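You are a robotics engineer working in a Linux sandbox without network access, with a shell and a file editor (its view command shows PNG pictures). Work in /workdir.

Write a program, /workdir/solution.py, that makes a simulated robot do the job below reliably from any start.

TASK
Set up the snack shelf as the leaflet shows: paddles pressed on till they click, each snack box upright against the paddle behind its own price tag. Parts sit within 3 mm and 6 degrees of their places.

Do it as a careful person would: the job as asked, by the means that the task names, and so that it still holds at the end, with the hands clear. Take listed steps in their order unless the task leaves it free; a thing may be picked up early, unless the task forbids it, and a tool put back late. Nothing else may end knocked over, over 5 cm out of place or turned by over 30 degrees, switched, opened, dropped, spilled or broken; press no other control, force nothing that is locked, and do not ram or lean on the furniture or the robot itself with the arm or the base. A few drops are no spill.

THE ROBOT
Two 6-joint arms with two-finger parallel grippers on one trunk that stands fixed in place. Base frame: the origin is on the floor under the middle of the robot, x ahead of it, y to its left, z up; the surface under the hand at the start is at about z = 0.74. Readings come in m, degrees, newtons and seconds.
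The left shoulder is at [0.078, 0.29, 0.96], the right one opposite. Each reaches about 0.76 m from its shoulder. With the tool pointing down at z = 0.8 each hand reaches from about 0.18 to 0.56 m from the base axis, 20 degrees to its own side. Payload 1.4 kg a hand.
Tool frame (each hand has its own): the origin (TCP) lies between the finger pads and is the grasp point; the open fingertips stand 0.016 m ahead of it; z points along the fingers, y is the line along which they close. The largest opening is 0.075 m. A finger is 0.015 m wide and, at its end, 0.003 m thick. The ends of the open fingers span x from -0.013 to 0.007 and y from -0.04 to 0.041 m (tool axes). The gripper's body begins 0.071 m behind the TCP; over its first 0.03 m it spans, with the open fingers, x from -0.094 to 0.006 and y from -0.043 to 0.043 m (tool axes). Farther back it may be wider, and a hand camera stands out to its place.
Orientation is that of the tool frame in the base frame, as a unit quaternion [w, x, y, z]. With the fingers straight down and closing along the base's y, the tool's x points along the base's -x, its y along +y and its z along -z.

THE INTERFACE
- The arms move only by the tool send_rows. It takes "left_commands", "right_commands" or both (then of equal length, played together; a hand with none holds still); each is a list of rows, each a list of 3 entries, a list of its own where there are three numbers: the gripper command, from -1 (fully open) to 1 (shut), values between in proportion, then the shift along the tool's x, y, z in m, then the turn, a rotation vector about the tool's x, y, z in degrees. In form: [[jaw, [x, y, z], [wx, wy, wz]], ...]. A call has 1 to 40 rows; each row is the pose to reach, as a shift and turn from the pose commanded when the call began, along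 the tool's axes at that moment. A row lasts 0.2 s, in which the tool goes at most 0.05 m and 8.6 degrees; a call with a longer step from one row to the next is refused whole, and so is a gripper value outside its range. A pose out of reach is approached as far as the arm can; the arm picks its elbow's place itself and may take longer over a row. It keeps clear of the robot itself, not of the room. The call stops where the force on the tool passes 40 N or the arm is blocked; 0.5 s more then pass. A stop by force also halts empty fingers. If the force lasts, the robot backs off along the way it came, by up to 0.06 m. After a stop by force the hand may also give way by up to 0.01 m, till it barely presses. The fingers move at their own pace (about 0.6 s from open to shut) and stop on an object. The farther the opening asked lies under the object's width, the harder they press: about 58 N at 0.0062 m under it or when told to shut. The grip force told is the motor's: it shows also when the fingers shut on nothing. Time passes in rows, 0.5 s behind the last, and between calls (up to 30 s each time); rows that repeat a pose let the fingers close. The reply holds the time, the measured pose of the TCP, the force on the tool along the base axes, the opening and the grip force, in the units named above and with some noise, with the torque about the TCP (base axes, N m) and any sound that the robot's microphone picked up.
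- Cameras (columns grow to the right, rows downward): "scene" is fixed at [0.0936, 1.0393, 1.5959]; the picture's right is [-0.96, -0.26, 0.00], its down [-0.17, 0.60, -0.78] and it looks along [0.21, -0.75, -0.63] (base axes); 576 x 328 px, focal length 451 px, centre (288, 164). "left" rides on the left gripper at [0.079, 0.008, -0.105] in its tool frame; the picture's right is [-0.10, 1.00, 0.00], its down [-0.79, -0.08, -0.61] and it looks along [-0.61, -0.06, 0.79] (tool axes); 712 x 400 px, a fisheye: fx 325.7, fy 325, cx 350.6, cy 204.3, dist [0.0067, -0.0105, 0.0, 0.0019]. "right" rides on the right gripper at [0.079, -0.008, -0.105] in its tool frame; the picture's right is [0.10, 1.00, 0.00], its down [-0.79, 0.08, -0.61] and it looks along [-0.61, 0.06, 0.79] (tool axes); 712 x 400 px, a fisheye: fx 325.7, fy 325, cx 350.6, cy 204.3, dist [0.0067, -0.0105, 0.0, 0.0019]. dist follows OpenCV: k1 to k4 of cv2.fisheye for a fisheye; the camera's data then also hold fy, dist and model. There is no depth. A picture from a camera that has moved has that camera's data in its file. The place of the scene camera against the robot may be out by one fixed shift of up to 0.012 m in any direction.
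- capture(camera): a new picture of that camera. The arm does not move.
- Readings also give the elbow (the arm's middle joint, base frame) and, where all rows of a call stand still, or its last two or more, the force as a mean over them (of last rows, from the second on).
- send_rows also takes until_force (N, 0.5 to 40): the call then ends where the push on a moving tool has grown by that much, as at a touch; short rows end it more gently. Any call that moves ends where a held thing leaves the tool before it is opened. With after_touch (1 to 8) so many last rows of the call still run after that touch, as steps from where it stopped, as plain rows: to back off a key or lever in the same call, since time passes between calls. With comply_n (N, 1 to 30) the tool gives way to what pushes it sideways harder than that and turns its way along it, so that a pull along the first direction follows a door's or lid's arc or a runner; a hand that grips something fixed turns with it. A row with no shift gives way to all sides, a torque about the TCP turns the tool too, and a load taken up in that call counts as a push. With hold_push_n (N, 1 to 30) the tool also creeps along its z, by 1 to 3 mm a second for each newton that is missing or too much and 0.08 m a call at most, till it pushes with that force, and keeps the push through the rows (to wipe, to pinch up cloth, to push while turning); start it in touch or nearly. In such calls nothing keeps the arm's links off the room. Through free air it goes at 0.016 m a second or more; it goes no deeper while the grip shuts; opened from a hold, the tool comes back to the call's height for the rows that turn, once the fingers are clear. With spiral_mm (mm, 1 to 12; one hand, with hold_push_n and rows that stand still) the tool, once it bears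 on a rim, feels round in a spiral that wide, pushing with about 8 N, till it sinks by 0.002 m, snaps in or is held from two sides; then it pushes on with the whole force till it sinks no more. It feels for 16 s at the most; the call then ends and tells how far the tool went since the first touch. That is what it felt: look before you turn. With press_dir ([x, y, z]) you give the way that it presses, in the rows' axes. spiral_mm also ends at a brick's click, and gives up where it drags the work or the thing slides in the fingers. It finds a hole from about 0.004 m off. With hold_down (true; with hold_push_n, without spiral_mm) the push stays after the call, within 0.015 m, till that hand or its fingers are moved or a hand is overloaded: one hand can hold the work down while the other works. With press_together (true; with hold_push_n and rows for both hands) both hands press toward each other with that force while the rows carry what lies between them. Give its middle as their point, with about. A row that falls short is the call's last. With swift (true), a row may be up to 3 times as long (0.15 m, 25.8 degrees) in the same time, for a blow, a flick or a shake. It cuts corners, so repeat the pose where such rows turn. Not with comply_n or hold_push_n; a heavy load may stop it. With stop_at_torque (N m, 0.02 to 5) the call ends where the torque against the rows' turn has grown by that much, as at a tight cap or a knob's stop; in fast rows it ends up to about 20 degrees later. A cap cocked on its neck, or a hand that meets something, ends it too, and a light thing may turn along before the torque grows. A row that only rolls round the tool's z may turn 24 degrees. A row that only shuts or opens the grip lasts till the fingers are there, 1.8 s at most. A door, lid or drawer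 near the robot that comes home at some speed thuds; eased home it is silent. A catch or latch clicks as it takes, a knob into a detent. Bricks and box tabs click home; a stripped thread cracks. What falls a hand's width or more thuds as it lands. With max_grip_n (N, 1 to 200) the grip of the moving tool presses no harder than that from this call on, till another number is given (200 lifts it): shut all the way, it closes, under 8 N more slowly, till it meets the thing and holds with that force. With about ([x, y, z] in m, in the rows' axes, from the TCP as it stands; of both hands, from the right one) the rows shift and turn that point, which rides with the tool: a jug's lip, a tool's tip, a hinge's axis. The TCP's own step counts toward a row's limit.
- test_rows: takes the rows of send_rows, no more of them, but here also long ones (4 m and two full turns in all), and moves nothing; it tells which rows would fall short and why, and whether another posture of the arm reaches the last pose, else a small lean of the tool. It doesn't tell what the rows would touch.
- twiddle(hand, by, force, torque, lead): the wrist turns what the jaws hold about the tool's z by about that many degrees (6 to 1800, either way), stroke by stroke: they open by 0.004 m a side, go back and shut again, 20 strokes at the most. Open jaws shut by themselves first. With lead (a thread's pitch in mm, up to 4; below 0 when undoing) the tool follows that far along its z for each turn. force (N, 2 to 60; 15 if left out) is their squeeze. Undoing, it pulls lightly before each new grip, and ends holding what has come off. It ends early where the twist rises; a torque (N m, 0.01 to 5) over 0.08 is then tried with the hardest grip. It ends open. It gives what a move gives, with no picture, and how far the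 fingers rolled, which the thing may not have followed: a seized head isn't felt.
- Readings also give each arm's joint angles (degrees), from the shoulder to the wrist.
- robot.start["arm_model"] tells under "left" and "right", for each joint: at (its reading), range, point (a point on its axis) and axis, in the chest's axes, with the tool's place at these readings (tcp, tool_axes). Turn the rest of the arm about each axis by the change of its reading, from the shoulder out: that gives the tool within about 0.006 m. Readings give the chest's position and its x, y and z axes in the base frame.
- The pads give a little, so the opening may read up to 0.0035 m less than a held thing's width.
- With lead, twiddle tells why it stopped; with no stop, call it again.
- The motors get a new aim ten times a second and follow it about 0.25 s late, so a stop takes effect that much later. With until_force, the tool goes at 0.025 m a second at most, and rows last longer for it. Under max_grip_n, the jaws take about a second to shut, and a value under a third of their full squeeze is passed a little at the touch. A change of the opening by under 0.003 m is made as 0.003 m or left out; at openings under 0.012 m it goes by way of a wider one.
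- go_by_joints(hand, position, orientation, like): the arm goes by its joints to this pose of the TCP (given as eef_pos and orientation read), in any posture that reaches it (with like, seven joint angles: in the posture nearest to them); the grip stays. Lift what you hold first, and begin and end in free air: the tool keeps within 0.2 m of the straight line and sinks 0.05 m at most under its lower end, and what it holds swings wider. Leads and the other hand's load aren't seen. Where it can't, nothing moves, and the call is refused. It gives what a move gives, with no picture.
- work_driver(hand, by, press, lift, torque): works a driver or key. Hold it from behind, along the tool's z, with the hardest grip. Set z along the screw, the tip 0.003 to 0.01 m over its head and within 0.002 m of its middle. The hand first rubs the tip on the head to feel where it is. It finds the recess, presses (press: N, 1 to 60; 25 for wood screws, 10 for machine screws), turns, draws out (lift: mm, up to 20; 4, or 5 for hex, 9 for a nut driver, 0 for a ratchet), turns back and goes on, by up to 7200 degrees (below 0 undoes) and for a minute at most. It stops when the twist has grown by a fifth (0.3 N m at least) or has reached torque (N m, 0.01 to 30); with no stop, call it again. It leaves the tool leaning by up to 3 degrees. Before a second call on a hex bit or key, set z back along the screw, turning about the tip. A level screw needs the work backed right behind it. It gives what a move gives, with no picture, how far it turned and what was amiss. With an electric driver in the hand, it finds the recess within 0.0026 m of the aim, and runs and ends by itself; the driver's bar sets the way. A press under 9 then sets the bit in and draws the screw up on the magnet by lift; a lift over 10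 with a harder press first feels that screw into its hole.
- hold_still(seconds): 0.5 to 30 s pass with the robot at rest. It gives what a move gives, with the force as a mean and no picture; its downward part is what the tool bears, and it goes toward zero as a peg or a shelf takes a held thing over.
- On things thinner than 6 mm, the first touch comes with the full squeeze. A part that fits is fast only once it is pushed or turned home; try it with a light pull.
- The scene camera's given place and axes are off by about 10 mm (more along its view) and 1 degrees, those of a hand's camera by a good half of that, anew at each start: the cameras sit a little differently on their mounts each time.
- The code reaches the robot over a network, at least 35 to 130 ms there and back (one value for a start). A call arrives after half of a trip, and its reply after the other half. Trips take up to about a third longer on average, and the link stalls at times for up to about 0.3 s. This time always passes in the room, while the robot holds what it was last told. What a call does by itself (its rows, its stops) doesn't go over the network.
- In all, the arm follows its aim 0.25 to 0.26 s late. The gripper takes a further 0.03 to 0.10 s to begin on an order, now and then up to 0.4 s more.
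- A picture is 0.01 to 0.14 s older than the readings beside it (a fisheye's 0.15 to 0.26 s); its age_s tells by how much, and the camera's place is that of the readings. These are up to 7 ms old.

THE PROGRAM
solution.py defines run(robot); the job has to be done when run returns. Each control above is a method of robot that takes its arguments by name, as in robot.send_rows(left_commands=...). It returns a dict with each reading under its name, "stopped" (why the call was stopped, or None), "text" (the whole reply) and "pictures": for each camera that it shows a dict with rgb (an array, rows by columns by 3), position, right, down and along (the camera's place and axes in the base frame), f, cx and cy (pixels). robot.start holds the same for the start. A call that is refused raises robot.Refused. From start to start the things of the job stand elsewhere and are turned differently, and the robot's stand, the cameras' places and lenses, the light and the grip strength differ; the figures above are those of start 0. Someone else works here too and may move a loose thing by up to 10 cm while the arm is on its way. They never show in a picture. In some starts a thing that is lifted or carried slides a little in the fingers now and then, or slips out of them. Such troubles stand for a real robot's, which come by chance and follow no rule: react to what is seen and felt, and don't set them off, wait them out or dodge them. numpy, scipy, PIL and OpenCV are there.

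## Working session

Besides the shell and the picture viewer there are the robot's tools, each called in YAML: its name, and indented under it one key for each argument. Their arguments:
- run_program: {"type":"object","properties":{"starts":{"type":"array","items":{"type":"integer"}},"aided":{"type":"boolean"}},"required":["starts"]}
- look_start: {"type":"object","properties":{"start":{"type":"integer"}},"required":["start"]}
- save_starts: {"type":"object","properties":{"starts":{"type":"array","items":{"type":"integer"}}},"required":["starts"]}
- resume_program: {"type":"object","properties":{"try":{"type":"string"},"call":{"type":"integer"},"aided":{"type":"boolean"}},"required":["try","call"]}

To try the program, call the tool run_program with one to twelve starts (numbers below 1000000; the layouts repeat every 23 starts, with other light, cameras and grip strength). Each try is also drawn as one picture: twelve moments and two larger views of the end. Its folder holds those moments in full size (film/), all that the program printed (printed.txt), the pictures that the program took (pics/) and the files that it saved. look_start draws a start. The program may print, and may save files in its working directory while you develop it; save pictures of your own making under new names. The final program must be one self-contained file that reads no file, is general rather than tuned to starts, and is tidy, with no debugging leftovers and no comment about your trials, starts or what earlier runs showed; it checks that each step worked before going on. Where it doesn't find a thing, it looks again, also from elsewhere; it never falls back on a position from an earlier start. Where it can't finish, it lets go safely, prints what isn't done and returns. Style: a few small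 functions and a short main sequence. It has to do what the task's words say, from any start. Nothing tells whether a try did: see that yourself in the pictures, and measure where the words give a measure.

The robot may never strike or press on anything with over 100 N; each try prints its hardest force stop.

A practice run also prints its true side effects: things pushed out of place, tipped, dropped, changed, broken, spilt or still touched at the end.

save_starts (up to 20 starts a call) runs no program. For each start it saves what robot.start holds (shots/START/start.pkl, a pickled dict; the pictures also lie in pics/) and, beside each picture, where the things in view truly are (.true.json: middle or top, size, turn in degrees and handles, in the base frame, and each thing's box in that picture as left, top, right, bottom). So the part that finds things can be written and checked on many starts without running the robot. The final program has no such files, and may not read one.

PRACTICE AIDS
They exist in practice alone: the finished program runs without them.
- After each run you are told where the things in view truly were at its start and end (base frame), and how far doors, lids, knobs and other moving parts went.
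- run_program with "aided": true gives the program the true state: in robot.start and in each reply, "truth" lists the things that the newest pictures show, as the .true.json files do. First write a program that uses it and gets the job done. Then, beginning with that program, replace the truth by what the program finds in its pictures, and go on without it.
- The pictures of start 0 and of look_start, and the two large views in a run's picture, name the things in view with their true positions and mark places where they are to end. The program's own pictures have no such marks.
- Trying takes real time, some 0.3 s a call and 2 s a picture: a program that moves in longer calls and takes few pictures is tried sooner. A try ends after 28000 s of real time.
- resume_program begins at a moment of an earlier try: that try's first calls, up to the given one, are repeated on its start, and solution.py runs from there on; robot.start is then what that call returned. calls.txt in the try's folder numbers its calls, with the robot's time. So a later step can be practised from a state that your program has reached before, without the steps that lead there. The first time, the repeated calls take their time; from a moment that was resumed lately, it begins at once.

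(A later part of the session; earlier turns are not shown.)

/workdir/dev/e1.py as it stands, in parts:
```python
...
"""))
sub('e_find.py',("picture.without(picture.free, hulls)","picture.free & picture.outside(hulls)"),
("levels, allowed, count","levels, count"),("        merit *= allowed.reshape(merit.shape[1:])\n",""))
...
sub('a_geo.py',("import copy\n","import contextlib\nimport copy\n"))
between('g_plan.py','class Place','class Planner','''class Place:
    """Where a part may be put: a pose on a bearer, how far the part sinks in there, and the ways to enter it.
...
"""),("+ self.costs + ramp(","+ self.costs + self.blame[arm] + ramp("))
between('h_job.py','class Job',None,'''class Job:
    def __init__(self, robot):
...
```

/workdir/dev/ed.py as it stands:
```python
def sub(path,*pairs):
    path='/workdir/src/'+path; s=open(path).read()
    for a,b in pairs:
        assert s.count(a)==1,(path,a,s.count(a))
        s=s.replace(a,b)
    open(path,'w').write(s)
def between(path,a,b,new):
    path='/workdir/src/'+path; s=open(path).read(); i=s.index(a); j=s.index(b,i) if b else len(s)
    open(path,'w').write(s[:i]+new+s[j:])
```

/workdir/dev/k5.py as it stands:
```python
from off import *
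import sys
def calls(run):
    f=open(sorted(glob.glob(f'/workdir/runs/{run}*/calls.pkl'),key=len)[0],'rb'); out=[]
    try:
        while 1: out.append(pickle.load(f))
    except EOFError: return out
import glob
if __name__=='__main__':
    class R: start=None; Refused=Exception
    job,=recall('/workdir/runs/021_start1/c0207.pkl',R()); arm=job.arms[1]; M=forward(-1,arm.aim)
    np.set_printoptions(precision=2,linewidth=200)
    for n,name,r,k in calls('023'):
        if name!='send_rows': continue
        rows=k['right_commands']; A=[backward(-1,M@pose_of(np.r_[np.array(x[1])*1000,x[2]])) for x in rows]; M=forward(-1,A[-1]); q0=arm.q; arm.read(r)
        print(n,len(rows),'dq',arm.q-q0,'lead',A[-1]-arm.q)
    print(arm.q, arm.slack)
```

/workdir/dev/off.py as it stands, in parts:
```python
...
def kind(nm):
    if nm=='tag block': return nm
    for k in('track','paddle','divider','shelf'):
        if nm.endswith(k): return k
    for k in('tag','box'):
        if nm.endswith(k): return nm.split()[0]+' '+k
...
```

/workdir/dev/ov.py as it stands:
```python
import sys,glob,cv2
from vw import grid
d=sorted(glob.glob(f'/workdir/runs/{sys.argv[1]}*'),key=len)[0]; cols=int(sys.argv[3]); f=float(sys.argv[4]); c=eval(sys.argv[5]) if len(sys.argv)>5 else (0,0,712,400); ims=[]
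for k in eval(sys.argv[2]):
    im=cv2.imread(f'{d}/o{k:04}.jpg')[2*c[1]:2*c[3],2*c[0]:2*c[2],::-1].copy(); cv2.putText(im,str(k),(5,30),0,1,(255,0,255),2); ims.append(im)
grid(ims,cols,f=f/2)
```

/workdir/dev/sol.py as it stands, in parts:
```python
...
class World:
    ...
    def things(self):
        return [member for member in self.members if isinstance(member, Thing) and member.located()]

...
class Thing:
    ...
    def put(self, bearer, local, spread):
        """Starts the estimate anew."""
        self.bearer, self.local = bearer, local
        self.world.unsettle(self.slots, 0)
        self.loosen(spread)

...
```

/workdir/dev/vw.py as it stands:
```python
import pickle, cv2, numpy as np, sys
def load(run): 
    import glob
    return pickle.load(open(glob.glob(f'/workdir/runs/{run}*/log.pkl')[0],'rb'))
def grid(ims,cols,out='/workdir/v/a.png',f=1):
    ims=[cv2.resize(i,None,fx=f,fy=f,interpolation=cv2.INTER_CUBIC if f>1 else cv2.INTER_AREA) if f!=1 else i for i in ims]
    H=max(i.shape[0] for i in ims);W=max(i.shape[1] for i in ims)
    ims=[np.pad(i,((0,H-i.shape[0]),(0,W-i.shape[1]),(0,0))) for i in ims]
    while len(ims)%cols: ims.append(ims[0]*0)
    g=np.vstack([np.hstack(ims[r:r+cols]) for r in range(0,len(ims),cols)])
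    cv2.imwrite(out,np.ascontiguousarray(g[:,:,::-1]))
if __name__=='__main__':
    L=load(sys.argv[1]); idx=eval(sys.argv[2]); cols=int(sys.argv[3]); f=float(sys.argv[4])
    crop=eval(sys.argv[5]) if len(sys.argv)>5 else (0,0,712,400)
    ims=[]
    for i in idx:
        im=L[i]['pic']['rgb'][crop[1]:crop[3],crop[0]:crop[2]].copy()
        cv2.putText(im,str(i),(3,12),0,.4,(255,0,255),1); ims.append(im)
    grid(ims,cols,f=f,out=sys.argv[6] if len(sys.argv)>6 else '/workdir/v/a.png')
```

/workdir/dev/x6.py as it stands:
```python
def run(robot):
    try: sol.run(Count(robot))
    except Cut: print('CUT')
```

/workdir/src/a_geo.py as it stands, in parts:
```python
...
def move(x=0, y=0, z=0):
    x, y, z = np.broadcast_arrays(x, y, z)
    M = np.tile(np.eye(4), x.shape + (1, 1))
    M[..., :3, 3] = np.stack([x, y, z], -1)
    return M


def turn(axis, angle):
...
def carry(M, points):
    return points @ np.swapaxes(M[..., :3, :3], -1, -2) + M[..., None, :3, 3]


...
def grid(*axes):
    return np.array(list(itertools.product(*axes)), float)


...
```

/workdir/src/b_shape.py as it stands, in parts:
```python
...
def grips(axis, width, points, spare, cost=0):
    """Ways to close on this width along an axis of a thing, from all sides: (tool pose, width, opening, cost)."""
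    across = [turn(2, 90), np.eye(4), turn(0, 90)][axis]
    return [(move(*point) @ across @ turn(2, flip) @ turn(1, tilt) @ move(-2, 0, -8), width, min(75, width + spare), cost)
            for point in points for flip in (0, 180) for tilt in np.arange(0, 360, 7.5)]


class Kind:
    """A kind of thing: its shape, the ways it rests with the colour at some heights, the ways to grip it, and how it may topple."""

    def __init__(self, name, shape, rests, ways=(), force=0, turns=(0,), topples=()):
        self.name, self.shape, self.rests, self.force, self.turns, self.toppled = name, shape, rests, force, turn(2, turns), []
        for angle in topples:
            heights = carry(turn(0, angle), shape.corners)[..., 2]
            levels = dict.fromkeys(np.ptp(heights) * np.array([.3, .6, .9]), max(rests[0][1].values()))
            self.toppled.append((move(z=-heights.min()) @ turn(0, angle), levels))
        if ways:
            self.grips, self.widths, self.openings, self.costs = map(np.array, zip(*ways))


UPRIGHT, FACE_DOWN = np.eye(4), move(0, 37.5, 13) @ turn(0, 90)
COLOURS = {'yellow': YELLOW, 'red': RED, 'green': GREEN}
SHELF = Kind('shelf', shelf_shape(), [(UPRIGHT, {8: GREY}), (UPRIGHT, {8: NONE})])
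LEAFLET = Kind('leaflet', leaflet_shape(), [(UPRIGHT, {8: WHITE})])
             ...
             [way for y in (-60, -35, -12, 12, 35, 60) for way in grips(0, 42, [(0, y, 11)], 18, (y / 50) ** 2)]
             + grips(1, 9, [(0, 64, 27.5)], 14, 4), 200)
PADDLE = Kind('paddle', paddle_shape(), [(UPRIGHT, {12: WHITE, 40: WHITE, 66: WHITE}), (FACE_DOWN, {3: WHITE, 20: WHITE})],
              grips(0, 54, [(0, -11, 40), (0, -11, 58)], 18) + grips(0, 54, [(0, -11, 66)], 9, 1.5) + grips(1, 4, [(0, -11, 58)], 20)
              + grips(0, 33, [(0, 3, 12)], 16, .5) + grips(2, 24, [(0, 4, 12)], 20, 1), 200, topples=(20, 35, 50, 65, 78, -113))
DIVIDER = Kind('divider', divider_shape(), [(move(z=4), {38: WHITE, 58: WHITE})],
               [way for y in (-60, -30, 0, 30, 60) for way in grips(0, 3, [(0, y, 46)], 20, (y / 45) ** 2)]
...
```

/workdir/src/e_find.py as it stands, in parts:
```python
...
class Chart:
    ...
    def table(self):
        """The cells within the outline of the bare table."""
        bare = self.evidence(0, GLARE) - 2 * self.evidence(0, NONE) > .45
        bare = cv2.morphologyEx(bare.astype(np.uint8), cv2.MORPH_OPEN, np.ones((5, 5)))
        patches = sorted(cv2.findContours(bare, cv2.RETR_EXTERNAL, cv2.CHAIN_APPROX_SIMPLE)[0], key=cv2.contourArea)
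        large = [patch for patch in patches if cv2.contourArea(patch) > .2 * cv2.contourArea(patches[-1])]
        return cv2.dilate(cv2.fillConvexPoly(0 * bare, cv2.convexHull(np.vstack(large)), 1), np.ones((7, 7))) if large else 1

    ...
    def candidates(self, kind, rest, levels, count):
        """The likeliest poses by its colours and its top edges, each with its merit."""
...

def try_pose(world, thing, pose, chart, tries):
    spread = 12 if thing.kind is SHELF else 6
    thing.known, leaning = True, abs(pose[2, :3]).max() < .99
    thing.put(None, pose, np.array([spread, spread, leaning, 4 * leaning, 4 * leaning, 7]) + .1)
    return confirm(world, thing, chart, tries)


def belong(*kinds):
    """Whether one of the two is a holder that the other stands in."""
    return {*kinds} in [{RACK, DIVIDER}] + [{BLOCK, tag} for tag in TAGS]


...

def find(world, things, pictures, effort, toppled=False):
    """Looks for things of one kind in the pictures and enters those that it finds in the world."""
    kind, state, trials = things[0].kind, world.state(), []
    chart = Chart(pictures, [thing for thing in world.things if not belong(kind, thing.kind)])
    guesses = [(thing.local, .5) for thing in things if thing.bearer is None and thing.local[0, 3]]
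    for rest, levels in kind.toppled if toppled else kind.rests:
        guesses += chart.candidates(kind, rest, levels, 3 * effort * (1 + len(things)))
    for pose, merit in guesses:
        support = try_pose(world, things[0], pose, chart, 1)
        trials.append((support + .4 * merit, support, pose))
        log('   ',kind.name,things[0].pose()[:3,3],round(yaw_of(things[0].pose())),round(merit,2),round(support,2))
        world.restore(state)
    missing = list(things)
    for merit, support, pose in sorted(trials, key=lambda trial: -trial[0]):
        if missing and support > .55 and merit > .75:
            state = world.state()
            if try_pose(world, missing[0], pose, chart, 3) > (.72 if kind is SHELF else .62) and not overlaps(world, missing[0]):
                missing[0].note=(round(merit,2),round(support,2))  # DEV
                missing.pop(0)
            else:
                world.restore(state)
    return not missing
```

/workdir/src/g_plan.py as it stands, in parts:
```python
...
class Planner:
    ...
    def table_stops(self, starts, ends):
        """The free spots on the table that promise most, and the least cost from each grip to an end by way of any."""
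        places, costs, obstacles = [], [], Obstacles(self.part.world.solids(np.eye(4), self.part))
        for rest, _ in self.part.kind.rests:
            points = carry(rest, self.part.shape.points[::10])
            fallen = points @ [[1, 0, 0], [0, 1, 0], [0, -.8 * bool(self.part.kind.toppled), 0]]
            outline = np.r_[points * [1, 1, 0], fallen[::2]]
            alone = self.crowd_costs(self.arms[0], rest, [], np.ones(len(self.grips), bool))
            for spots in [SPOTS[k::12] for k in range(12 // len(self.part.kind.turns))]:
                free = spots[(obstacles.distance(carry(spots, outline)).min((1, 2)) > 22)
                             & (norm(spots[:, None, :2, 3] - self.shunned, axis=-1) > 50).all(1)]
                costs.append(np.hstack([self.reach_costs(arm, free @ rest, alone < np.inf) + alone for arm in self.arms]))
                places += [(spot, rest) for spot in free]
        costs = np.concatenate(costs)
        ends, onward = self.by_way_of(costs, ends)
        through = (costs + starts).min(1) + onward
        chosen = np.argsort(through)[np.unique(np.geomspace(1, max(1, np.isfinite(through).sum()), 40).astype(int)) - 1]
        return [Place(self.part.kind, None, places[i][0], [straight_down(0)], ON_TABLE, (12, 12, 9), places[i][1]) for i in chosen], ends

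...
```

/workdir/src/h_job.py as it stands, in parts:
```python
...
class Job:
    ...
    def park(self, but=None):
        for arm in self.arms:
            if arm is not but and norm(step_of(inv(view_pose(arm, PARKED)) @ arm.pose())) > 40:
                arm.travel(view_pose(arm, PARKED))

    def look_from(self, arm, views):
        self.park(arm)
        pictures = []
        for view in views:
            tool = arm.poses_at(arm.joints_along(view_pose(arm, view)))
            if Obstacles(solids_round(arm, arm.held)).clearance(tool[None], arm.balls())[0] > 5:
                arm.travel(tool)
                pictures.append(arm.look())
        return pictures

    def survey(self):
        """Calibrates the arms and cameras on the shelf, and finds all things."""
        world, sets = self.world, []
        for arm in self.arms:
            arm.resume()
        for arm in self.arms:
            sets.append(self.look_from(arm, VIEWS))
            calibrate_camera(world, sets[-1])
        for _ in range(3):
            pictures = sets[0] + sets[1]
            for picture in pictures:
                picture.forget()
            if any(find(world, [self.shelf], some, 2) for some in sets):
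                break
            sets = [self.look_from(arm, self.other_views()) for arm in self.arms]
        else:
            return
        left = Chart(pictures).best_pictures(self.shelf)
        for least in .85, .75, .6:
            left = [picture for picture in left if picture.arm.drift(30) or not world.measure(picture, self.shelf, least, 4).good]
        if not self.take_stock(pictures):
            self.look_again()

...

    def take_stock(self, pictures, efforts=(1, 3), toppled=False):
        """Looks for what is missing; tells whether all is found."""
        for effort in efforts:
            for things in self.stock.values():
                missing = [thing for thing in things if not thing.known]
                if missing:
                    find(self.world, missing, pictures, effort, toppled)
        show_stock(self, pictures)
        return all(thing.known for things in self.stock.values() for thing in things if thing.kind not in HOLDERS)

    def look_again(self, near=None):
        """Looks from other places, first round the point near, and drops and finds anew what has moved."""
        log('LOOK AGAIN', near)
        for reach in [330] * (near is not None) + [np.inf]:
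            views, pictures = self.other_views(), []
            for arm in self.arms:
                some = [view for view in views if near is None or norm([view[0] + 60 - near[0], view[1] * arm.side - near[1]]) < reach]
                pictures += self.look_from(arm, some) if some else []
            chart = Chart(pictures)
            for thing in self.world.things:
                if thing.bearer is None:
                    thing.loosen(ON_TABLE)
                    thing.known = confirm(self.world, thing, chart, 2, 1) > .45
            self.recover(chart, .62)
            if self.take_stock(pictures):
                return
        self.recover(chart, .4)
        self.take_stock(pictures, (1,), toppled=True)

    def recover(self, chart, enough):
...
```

View /workdir/v/a.png

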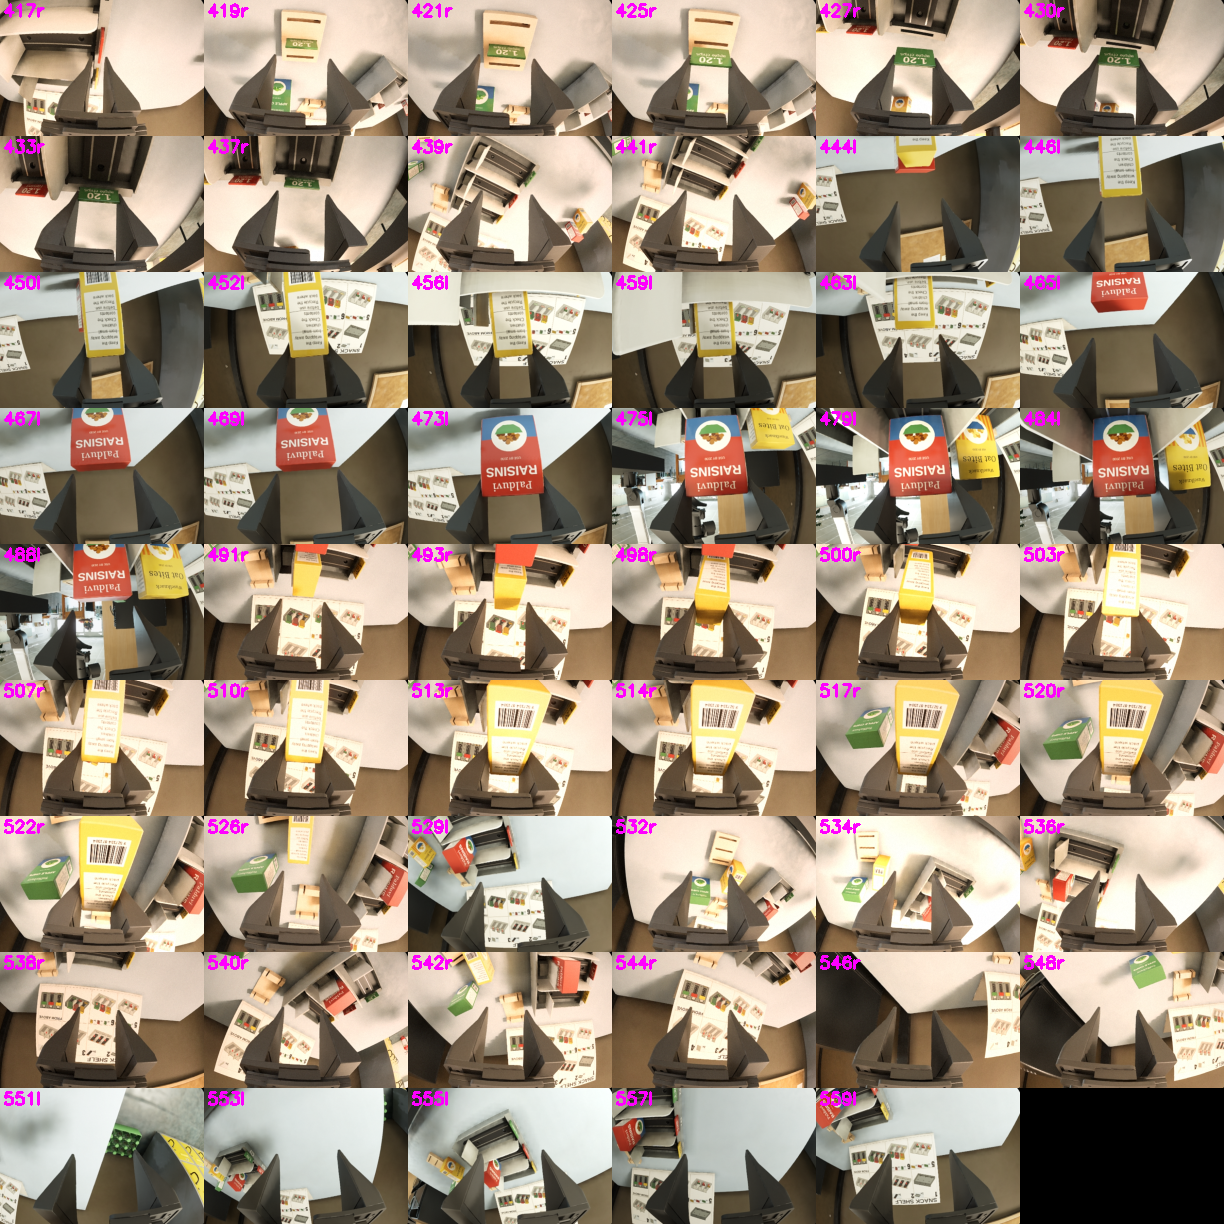

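```bash
cd /workdir; cat > /tmp/e.py <<'E'
from ed import *
sub('b_shape.py',
('''the ways to grip it, and how it may topple."""

    def __init__(self, name, shape, rests, ways=(), force=0, turns=(0,), topples=()):
        self.name, self.shape, self.rests, self.force, self.turns, self.toppled = name, shape, rests, force, turn(2, turns), []
        for angle in topples:
            heights = carry(turn(0, angle), shape.corners)[..., 2]
            levels = dict.fromkeys(np.ptp(heights) * np.array([.3, .6, .9]), max(rests[0][1].values()))
            self.toppled.append((move(z=-heights.min()) @ turn(0, angle), levels))
''','''and the ways to grip it.

    Falls are the ways it may come to lie after a mishap: pitch, roll and height above the table.
    """

    def __init__(self, name, shape, rests, ways=(), force=0, turns=(0,), falls=()):
        self.name, self.shape, self.rests, self.force, self.turns = name, shape, rests, force, turn(2, turns)
        self.falls = [self.fallen(turn(0, pitch) @ turn(1, roll), height) for pitch, roll, height in falls]
'''),
('''map(np.array, zip(*ways))
''','''map(np.array, zip(*ways))

    def fallen(self, tipped, height):
        rest, points = move(z=height - carry(tipped, self.shape.corners)[..., 2].min()) @ tipped, self.shape.points
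        return rest, {carry(rest, points[abs(points[:, 2] - level) < 7])[:, 2].mean(): colour for level, colour in self.rests[0][1].items()}
'''),
("grips(2, 24, [(0, 4, 12)], 20, 1), 200, topples=(20, 35, 50, 65, 78, -113))",
 "grips(2, 24, [(0, 4, 12)], 20, 1), 200,\n              falls=grid((0, 20, 35, 50, 65, 80, -113), [0], (0, 20)))"),
("+ grips(1, 9, [(0, 64, 27.5)], 14, 4), 200)",
 "+ grips(1, 9, [(0, 64, 27.5)], 14, 4), 200,\n             falls=np.r_[grid((-24, -10, 0, 10, 24), [0], (0, 13, 28)), grid([0], (-90, -35, 35, 90), (0, 13))])"))
sub('e_find.py',
('''def try_pose(world, thing, pose, chart, tries):
    spread = 12 if thing.kind is SHELF else 6
    thing.known, leaning = True, abs(pose[2, :3]).max() < .99
    thing.put(None, pose, np.array([spread, spread, leaning, 4 * leaning, 4 * leaning, 7]) + .1)
''','''def try_pose(world, thing, pose, chart, tries, fallen):
    spread = 12 if thing.kind is SHELF else 6
    thing.known = True
    thing.put(None, pose, np.array([spread, spread, 5 * fallen, 6 * fallen, 6 * fallen, 7]) + .1)
'''),
("def find(world, things, pictures, effort, toppled=False):","def find(world, things, pictures, effort, fallen=False):"),
("if not belong(kind, thing.kind)])","if thing.kind is kind or not (fallen or belong(kind, thing.kind))])"),
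('''    for rest, levels in kind.toppled if toppled else kind.rests:
        guesses += chart.candidates(kind, rest, levels, 3 * effort * (1 + len(things)))
    for pose, merit in guesses:
        support = try_pose(world, things[0], pose, chart, 1)
''','''    for rest, levels in kind.falls if fallen else kind.rests:
        guesses += chart.candidates(kind, rest, levels, effort * (1 + len(things)))
    for pose, merit in guesses:
        support = try_pose(world, things[0], pose, chart, 1, fallen)
'''),
("try_pose(world, missing[0], pose, chart, 3)","try_pose(world, missing[0], pose, chart, 3, fallen)"))
sub('h_job.py',
("        self.take_stock(pictures, (1,), toppled=True)\n","        self.take_stock(pictures, [1], fallen=True)\n"),
("efforts=(1, 3), toppled=False):","efforts=(3, 9), fallen=False):"),
("pictures, effort, toppled)","pictures, effort, fallen)"),
("find(world, [self.shelf], some, 2)","find(world, [self.shelf], some, 6)"),
('''        self.park(arm)
        pictures = []
''','''        self.park(arm)
        pictures, arm.opening = [], arm.opening if arm.held else 75
'''))
sub('g_plan.py',("-.8 * bool(self.part.kind.toppled)","-.8 * (self.part.kind is PADDLE)"))
E
dev/py /tmp/e.py; dev/py build.py x6.py; cat dev/off.py | head -20; grep -n "find(" src/*.py | cut -c1-150
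```

```text
"""offline helpers"""
import build
from sol import *
import sol, pickle, time, sv
from vw import grid as sheet
np.set_printoptions(precision=1,suppress=True,linewidth=190)
LYING=move(0,37.5,13)@turn(0,90)
def truepose(t):
    M=move(t['centre'][0]*1e3,t['centre'][1]*1e3,round(t['foot_top_z'][0]*1e3-740))@turn(2,t['yaw'])
    return M@LYING if t['tilt']>45 and 'paddle' in t['name'] else M
def load(n):
    w=World(); st=pickle.load(open(f'/workdir/shots/{n}/start.pkl','rb')); arms={h:Linkage(w,h,st) for h in SIDE}; P=[]; tr={}
    for l in sv.pics(n):
        a=arms[l[1]]; a.q,a.aim,a.gap=l[3:6]
        for t in l[7]: tr[(t['name'],tuple(np.round(t['centre'],2)))]=t
        if l[2]=='survey': P.append(Picture(a,l[6]))
    return w,arms,P,[(t['name'],truepose(t)) for t in tr.values()]
def draw(p,fits,f=1.5,crop=None,g=1):
    im=cv2.resize((255*(p.rgb/255.)**g).astype(np.uint8),None,fx=f,fy=f,interpolation=cv2.INTER_CUBIC)
    for F in fits:
src/e_find.py:119:def find(world, things, pictures, effort, fallen=False):
src/h_job.py:90:            if any(find(world, [self.shelf], some, 6) for some in sets):
src/h_job.py:110:                    find(self.world, missing, pictures, effort, fallen)
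```

run_program:
  starts: [74,80]
  aided: true

```text
start 74: the program ran to its end; ended at 2514 s after 872 calls; force stops 0; side effects: snack divider2 is still touched; picture: runs/040_start74/film.png
truly, at the start (base frame, m): spare snack shelf middle [0.418, -0.092, 0.775], turned -172.0 degrees; lane divider middle [0.492, -0.236, 0.775], turned -88.0 degrees; lane divider middle [0.493, -0.28, 0.775], turned -88.0 degrees; pusher track middle [0.234, 0.196, 0.755], turned 137.0 degrees; yellow price tag middle [0.361, -0.344, 0.761], turned -95.0 degrees; yellow oat bites box middle [0.459, 0.265, 0.787], turned 131.0 degrees; pusher track middle [0.643, 0.325, 0.755], turned 13.0 degrees; red price tag middle [0.289, -0.337, 0.761], turned -95.0 degrees; red raisins box middle [0.469, 0.424, 0.787], turned 82.0 degrees; pusher track middle [0.603, 0.149, 0.755], turned 139.0 degrees; green price tag middle [0.325, -0.34, 0.761], turned -95.0 degrees; green apple chips box middle [0.352, -0.427, 0.787], turned -89.0 degrees; pusher paddle middle [0.655, -0.312, 0.777], turned -103.0 degrees; pusher paddle middle [0.536, -0.398, 0.777], turned -67.0 degrees; pusher paddle middle [0.449, -0.448, 0.777], turned -88.0 degrees; tag block middle [0.325, -0.34, 0.747], turned -95.0 degrees
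truly, at the end (base frame, m): spare snack shelf middle [0.419, -0.092, 0.775], turned -172.0 degrees; lane divider middle [0.464, -0.092, 0.783], turned 8.0 degrees; lane divider middle [0.375, -0.103, 0.786], turned 8.0 degrees; pusher track middle [0.508, -0.086, 0.767], turned -173.0 degrees; yellow price tag middle [0.361, -0.344, 0.761], turned -95.0 degrees; yellow oat bites box middle [0.459, 0.265, 0.787], turned 131.0 degrees; pusher track middle [0.419, -0.097, 0.767], turned -173.0 degrees; red price tag middle [0.289, -0.337, 0.761], turned -95.0 degrees; red raisins box middle [0.469, 0.424, 0.787], turned 82.0 degrees; pusher track middle [0.33, -0.11, 0.767], turned -173.0 degrees; green price tag middle [0.325, -0.34, 0.761], turned -95.0 degrees; green apple chips box middle [0.352, -0.427, 0.787], turned -89.0 degrees; pusher paddle middle [0.427, -0.157, 0.804], turned -173.0 degrees; pusher paddle middle [0.338, -0.17, 0.804], turned -172.0 degrees; pusher paddle middle [0.516, -0.146, 0.804], turned -171.0 degrees; divider rack middle [0.492, -0.258, 0.75], turned 2.0 degrees
CUT

start 80: the program ran to its end; ended at 1710 s after 675 calls; force stops 0; side effects: none; picture: runs/040_start80/film.png
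truly, at the start (base frame, m): spare snack shelf middle [0.462, -0.104, 0.775], turned 173.0 degrees; lane divider middle [0.597, -0.252, 0.775], turned -91.0 degrees; lane divider middle [0.597, -0.296, 0.775], turned -91.0 degrees; pusher track middle [0.584, 0.065, 0.755], turned 86.0 degrees; yellow price tag middle [0.371, -0.371, 0.761], turned -79.0 degrees; yellow oat bites box middle [0.435, 0.306, 0.787], turned 22.0 degrees; pusher track middle [0.356, 0.178, 0.755], turned 13.0 degrees; red price tag middle [0.3, -0.385, 0.761], turned -79.0 degrees; red raisins box middle [0.507, 0.328, 0.787], turned -90.0 degrees; pusher track middle [0.724, 0.248, 0.755], turned 111.0 degrees; green price tag middle [0.336, -0.378, 0.761], turned -79.0 degrees; green apple chips box middle [0.483, -0.397, 0.787], turned -78.0 degrees; pusher paddle middle [0.641, -0.453, 0.777], turned -111.0 degrees; pusher paddle middle [0.561, -0.42, 0.777], turned -62.0 degrees; pusher paddle middle [0.42, -0.528, 0.777], turned -92.0 degrees; tag block middle [0.336, -0.378, 0.747], turned -79.0 degrees
truly, at the end (base frame, m): spare snack shelf middle [0.462, -0.104, 0.775], turned 173.0 degrees; lane divider middle [0.506, -0.115, 0.783], turned -7.0 degrees; lane divider middle [0.417, -0.105, 0.783], turned -6.0 degrees; pusher track middle [0.461, -0.11, 0.767], turned 173.0 degrees; yellow price tag middle [0.562, -0.028, 0.775], turned -7.0 degrees; yellow oat bites box middle [0.555, -0.15, 0.82], turned 173.0 degrees; pusher track middle [0.551, -0.12, 0.767], turned 173.0 degrees; red price tag middle [0.472, -0.018, 0.775], turned -7.0 degrees; red raisins box middle [0.458, -0.139, 0.813], turned 174.0 degrees; pusher track middle [0.372, -0.099, 0.767], turned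 174.0 degrees; green price tag middle [0.382, -0.008, 0.775], turned -7.0 degrees; green apple chips box middle [0.37, -0.129, 0.813], turned -6.0 degrees; pusher paddle middle [0.543, -0.181, 0.804], turned 175.0 degrees; pusher paddle middle [0.365, -0.16, 0.804], turned 174.0 degrees; pusher paddle middle [0.454, -0.17, 0.804], turned 174.0 degrees; tag block middle [0.339, -0.378, 0.747], turned -79.0 degrees
The shelf is set up.
```

```bash
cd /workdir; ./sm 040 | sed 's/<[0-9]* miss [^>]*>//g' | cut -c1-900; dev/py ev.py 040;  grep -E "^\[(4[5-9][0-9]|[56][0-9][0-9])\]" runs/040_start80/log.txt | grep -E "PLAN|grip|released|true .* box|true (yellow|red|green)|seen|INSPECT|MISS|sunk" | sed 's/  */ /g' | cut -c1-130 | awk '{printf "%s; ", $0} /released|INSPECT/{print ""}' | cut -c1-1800
```

```text
040_start74 | 44:trL42hh 55>s | 65:trR42 hhhh 80>s | 91:trL42hhhh 106>s | 116:trR42h 125>s | 136:trL9(20)hh 147>s | 157:trR42 !!160:MISSING track LOOK160 | 184:trR42hhhh 198>s 
    | 213:paR54h 221>s* | 235:paR54hh 245>s* | 262:paR54hh 272>s | 282:paR54h 290>s* 
    | 309:diR3h 317>s | 334:diR3hh 344>ssss 391>ssss 441>ssss 493>ssss 542>ssss 595>ssss 645>ssss 693>ssss 742>ssss 793>ssss 849>s CUT end872
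040_start80 -divider -paddle LOOK43 -divider -divider | 85:trL42h 94>s | 104:trR42h 113>s | 129:trR42 hhh 141>s | 151:trL42(12)hh 162>s | 172:trR42 h 181>s 
    | 197:paR54 hhh 209>s | 219:paR54h 227>s* | 242:paR54hh 252>s* | 267:paR54hhh 279>s | 289:paR54h 297>s* 
    | 321:diR3hh 331>s LOOK350 | 392:diR3hh 402>s 
    | 418:yTR4h 426>ss | 450:rTR4h 458>s | 470:gTR50h 478>s 
    | 496:yBL36hh 507>s | 522:yBR36h 531>    s    sss 574>ssss | 610:rBL66hh 621>s | 633:gBR66 hhh 646>ss 
    end675
040_start74 14 landiv(-0.4 -0.3 2.5 0 2) yeltag(180.4 328.8 -14.0 77 0) yelbox(2.7 -384.2 -26.5 -57 0) redtag(160.8 312.3 -14.0 77 0) redbox(-118.3 -540.5 -26.5 74 0) gretag(35.5 320.0 -14.0 77 0) grebox(20.3 287.6 -26.5 83 0)
040_start80 14 yelbox(-7.6 -0.7 6.5 0 166) redbox(-0.0 -0.5 -0.5 1 0) grebox(-1.4 -0.3 -0.5 1 0)
[450] true yellow tag [20 16 1 1 -1]; [450] released [ 0. -0.1 -0. 0. 0. 0.1]; 
[450] PLAN red tag 7.8 right 4 to [452.8 -31.1 18.1]; [452] true red tag [30 14 0 1 0]; [454] true red tag [30 14 0 1 0]; [456] grip [ 0.7 -0.6 0.9 -0. 0.1 0. ] 3.5 18.7; [458] true red tag [29 13 0 2 1] slip 0.6; [458] PLAN red tag 4.7 right False to [452.8 -31.1 18.1]; [460] true red tag [16 13 2 2 1] slip 0.6; [463] true red tag [16 13 3 1 1] slip 0.6; [465] sunk 0 [-2.3 -0.8 0.4 -0.3 2.1 -0.3] 0.45; [466] true red tag [17 13 4 1 2] slip 0.6; [466] seen [-2.2 0.4 0.3 -0.1 1.9 -0.3] [2.2 0.5 1.2]; [470] true red tag [20 13 0 1 -1]; [470] released [ 0. 0.3 -0.1 -0.2 -0. 0. ]; 
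[470] PLAN green tag 0.1 right 50 to [363.1 -18.1 19.1]; [472] true green tag [27 12 0 1 0]; [474] true green tag [28 12 0 1 0]; [476] grip [ 0. -0.2 0.4 -0.1 -0.2 -0.3] 49.4 17.0; [478] true green tag [27 12 -2 1 0] slip 1.3; [478] PLAN green tag 0.0 right False to [363.1 -18.3 18.7]; [480] true green tag [19 10 0 2 0] slip 2.4; [483] true green tag [20 9 0 1 0] slip 3.1; [487] sunk 0 [ 1.9 -0.2 -0.2 -0.1 1.2 -0.1] -0.57; [488] true green tag [20 10 0 1 1] slip 3.1; [488] seen [ 2.1 0.3 0.1 -0.1 1.2 0.1] [2.2 0.3 0.6]; [492] true green tag [18 10 -1 1 -1]; [492] released [ 0.1 0.1 -0. -0. 0. -0. ]; 
[494] true yellow tag [20 16 1 1 -1]; [494] true red tag [19 14 0 1 -1]; [494] true green tag [18 11 -1 1 -1]; [494] INSPECT [ 0. -0.1 -0.1] [ 0.1 0.2 -0.2] [ 0. 0.1 -0. ]; 
[496] true yellow tag [21 16 1 1 -1]; [496] true red tag [20 14 0 1 -1]; [496] true green tag [19 11 -1 1 -1]; [496] INSPECT [ 0. -0.1 -0.1] [ 0.1 0.2 -0.2] [ 0. 0.1 -0. ]; 
[496] PLAN yellow box 9.4 left 36 to [ 523.2 -165.3 24.4]; [499] true yellow box [ 8 13 -1 2 0]; [501] true yellow box [ 7 13 -1 2 0]; [503] true yellow box [ 7 13 -1 1 0]; [505] grip [-1.4 -1.2 1.1 -0. -0.4 -0.1] 34.8 10.1; [507] true yellow box [ 5 13 -2 1 -1] slip 3.6; [507] PLAN yellow box 6.6 left False to [ 523.2 -165.3 24.4]; [509] true yellow box [16 18 -1 1 0] slip 3.4; [513] true yellow box [16 17 -1 1 0] slip 3.3; [515] sunk 0 [1.1 1.4 3.6 3.5 0.3 0.1] 4.92; [517] sunk 1 [-1.2 -0.5 2.6 2.6 0.6 0.2] 4.34; [518] true yellow box [18 17 -1 1 0] slip 3.2; [518] seen [-1. -2.1 3.1 2.7 0.8 0.1] [1.1 2.2 4.4]; [522] true yellow box [21 18 1 5 -1]; [522] released [ 2.4 -0.4 0.1 0.2 0.3 -3.6]; 
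[522] PLAN yellow box 4.4 right 36 to [ 523.4 -165.6 24.5]; [525] true yellow box [22 17 1 2 -1]; [527] true yellow box [21 17 1 2 -1]; [529] grip [ 2.6 0.3 1.5 0.1 0.5 -0.7] 34.8 11.5; [531] true yellow box [20 14 2 2 -1] slip 3.2; [531] PLAN yellow box 2.9 right False to [ 523.2 -166.4 24.8]; [533] true yellow box [18 17 4 2 -1] slip 4.6; [537] true yellow box [-1 21 10 0 17] slip 4.6; [541] true yellow box [-5 21 15 0 28] slip 4.6; [541] seen [-21. -20.8 21.4 2.4 3.5 -0.8] [21.3 21.3 24.2]; [544] true yellow box [-5 20 16 -2 30] slip 4.6; [547] true yellow box [-7 20 16 0 31] slip 4.6; [551] true yellow box [-10 21 20 -1 36] slip 4.6; [551] seen [-16.9 -21.6 22.3 2.6 3.5 -0.2] [17. 21.6 25.1]; [554] true yellow box [-8 22 23 -3 39] slip 4.6; [558] true yellow box [-11 21 27 -3 50] slip 4.6; [562] sunk 0 [ 7. 2.7 -1.1 4. -0.1 0.7] 0.24; [563] true yellow box [-15 22 38 -8 65] slip 4.6; [563] seen [ 6.9 2.3 -0.8 4. -0.1 0.7] [7.1 2.8 0.5]; [566] true yellow box [-19 23 36 -10 64] slip 4.6; [569] true yellow box [-16 22 38 -11 64] slip 4.6; [572] sunk 0 [ 5.7 3.3 -1.7 3.9 -0.5 0.1] -0.17; [573] true yellow box [-16 22 40 -9 67] slip 4.6; [573] seen [ 5.3 3.5 -2.2 4. -0.6 0.2] [ 5.4 3.6 -0.6]; [574] PLAN yellow box 10.2 right False to [ 525.4 -165.5 25.5]; [576] true yellow box [-19 23 38 -11 66] slip 4.6; [579] true yellow box [-17 24 41 -10 66] slip 4.6; [580] sunk 0 [ 3.2 3.8 -5. 4.3 -0.6 0.2] -3.31; [581] true yellow box [-16 23 43 -13 70] slip 4.6; [581] seen [ 2.9 3.8 -4.8 4.3 -0.6 0.1] [ 2.9 3.9 -3.1]; [584] true yellow box [-19 22 42 -13 69] slip 4.6; [588] true yellow box [-17 24 42 -12 69] slip 4.6; [589] sunk 0 [ 2.4 3.5 -5. 4.1 -1. 0.1] -3.16; [590] true yellow box [-16 23 43 -13 70] slip 4.6; [590] seen [ 2.3 3.9 -5. 4.1 -1. 0. ] [ 2.4 3.9 -3.1]; [593] true 
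[610] PLAN red box 6.4 left 66 to [ 435.8 -153.2 26.7]; [613] true red box [ 8 15 0 2 0]; [615] true red box [ 8 15 0 2 0]; [617] true red box [ 8 16 0 2 0]; [619] grip [-0.9 2.6 0.1 0.1 -0. 0. ] 64.7 10.5; [621] true red box [ 7 16 -1 2 -3] slip 4.5; [621] PLAN red box 4.7 left False to [ 435.9 -153.2 26.5]; [623] true red box [21 17 -2 1 3] slip 4.7; [627] true red box [23 16 -1 2 3] slip 5.0; [628] sunk 0 [-0.4 0.8 2.5 3.8 -0. 0.5] 3.71; [629] true red box [21 17 -1 1 3] slip 5.3; [629] seen [ 0.5 0.9 2.2 3.7 -0.1 0.6] [0.7 1.3 3.5]; [633] true red box [21 15 -2 1 -1]; [633] released [ 0.7 0.2 0.7 -0.3 -0.3 0.8]; 
[633] PLAN green box 2.8 right 66 to [ 347.5 -140.9 27.2]; [636] true green box [29 16 -1 2 -1]; [638] true green box [29 16 -1 2 -1]; [640] true green box [28 16 -1 2 -1]; [642] true green box [28 16 -1 2 -1]; [644] grip [ 2.4 1.7 4.6 -0.5 0.5 -0.2] 64.5 11.6; [646] true green box [27 16 1 2 -2] slip 3.9; [646] PLAN green box 2.2 right False to [ 347.1 -141.6 27.5]; [648] true green box [20 10 1 2 -1] slip 3.9; [652] true green box [20 10 0 2 0] slip 4.0; [654] sunk 0 [-1.5 -2.3 -0.9 2.9 0.5 0. ] 0.63; [655] true green box [21 9 1 1 -1] slip 3.8; [655] seen [-2.2 -1.5 -0.4 2.8 0.5 0.4] [2.3 1.7 0.7]; [658] true green box [19 11 0 2 -1] slip 3.8; [661] true green box [20 8 1 2 0] slip 3.8; [665] sunk 0 [ 0.7 -0.2 -0.6 3.5 0.2 0. ] 0.65; [666] true green box [20 8 1 1 0] slip 3.8; [666] seen [-0.2 -1.4 0.1 3.2 -0.2 0.2] [0.3 1.5 1.2]; [670] true green box [20 9 0 1 -1]; [670] released [-0.2 -0.2 0.2 0.4 -0.1 0.4]; 
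[672] true yellow box [ 27 13 7 0 165]; [672] true red box [21 13 -1 2 -1]; [672] true green box [20 10 -1 2 -1]; [672] INSPECT [-0.6 -0.4 0.2] [1.5 0.4 0.5] [-1.8 0.4 0.2]; 
[674] true yellow box [ 27 13 7 0 165]; [674] true red box [21 12 -1 2 -1]; [674] true green box [20 10 -1 2 -1]; [674] INSPECT [-0.5 -0.5 0.2] [ 1.4 -0. 0.5] [-1.8 0.2 0.2]; 
```

```bash
cd /workdir; grep -E "^\[(52[2-9]|53[0-9]|54[01])\]" runs/040_start80/log.txt | grep -E "moved|above|text|fit yellow box|WIDE" | sed 's/  */ /g' | cut -c1-150;  dev/py ov.py 040_start80 "[518,522,527,531,533,537,541,563,672]" 3 0.6 "(100,0,620,400)"
```

```text
[522] fit yellow box 0.88 n72 s4.0
[523] moved [-0.3 -0.7 -7.2 -0.3 2.2 -1.1] [-1. -1. 1. 1. -1. -1.] 107.34 [5.8, 2.8, 2.0]
[524] moved [ 1.7 -1.9 3.9 2.1 -2.8 -0.4] [ 1. 1. -1. -1. 1. 1.] 66.36 [-11.3, -5.1, -3.1]
[525] fit yellow box 0.67 n95 s3.5
[526] moved [-3. -1.7 0.6 -1.1 -4.6 2. ] [ 1. 1. 1. -1. 1. 1.] 71.83 [-0.2, -0.5, 2.9]
[527] fit yellow box 0.67 n105 s1.3
[528] moved [-1.5 -3. 1. -2.9 0.2 4.6] [ 1. 1. 1. -1. 1. 1.] 74.97 [1.1, -0.3, 3.0]
[530] moved [ 1.8 6.9 6. -3.8 1.1 0.1] [ 1. -1. -1. 1. 1. 1.] 64.37 [-1.5, -1.0, -5.0]
[531] fit yellow box 0.71 n112 s0.7
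[532] moved [ 0.3 4.5 -0.4 -5.4 0.5 3.4] [ 1. 1. -1. 1. 1. 1.] 49.07 [-5.4, -4.4, -1.4]
[533] WIDE yellow box 0.7 0.88 22.4 0.83 [ 4.1 -0.3 -1.5 -0. -1.8 0.2]
[533] fit yellow box 0.88 n115 s0.8
[534] moved [ 2.5 10.9 1.5 -0.5 0.4 -0.5] [-1. -1. 1. -1. -1. -1.] 43.93 [14.0, 8.3, 1.9]
[534] above [-2.8 1.2 -9.5 -0.6 0.9 0.3]
[535] moved [ 2.6 3.9 -13.3 1. -8.6 3.5] [-1. -1. 1. -1. -1. -1.] 57.76 [12.0, 6.4, 3.4]
[536] moved [ -2.9 -10.1 -3.4 -42.8 8. 5. ] [-1. -1. 1. -1. 1. -1.] 63.31 [12.5, 5.7, 3.8]
[537] fit yellow box 0.44 n114 s0.9
[538] moved [ -0.5 -4.1 -10.8 -31.8 3.2 8.2] [-1. -1. 1. -1. 1. -1.] 63.23 [11.9, 6.3, 4.0]
[538] above [24.2 11.1 12.7 2.3 -4.2 -1.2]
[539] moved [ 0.3 -4.4 -7.9 -31.8 3. 11.8] [-1. -1. 1. -1. 1. -1.] 63.23 [12.1, 6.8, 2.8]
[539] above [22.3 11.6 11.3 2.3 -3.9 -1.4]
[540] moved [ 1. -0.3 -14.4 -25.3 0.6 7.9] [-1. -1. 1. -1. 1. -1.] 63.24 [12.8, 6.0, 2.6]
[540] above [20.7 12.2 10.6 2.1 -3.5 -0.9]
[541] fit yellow box 0.40 n114 s0.7
```

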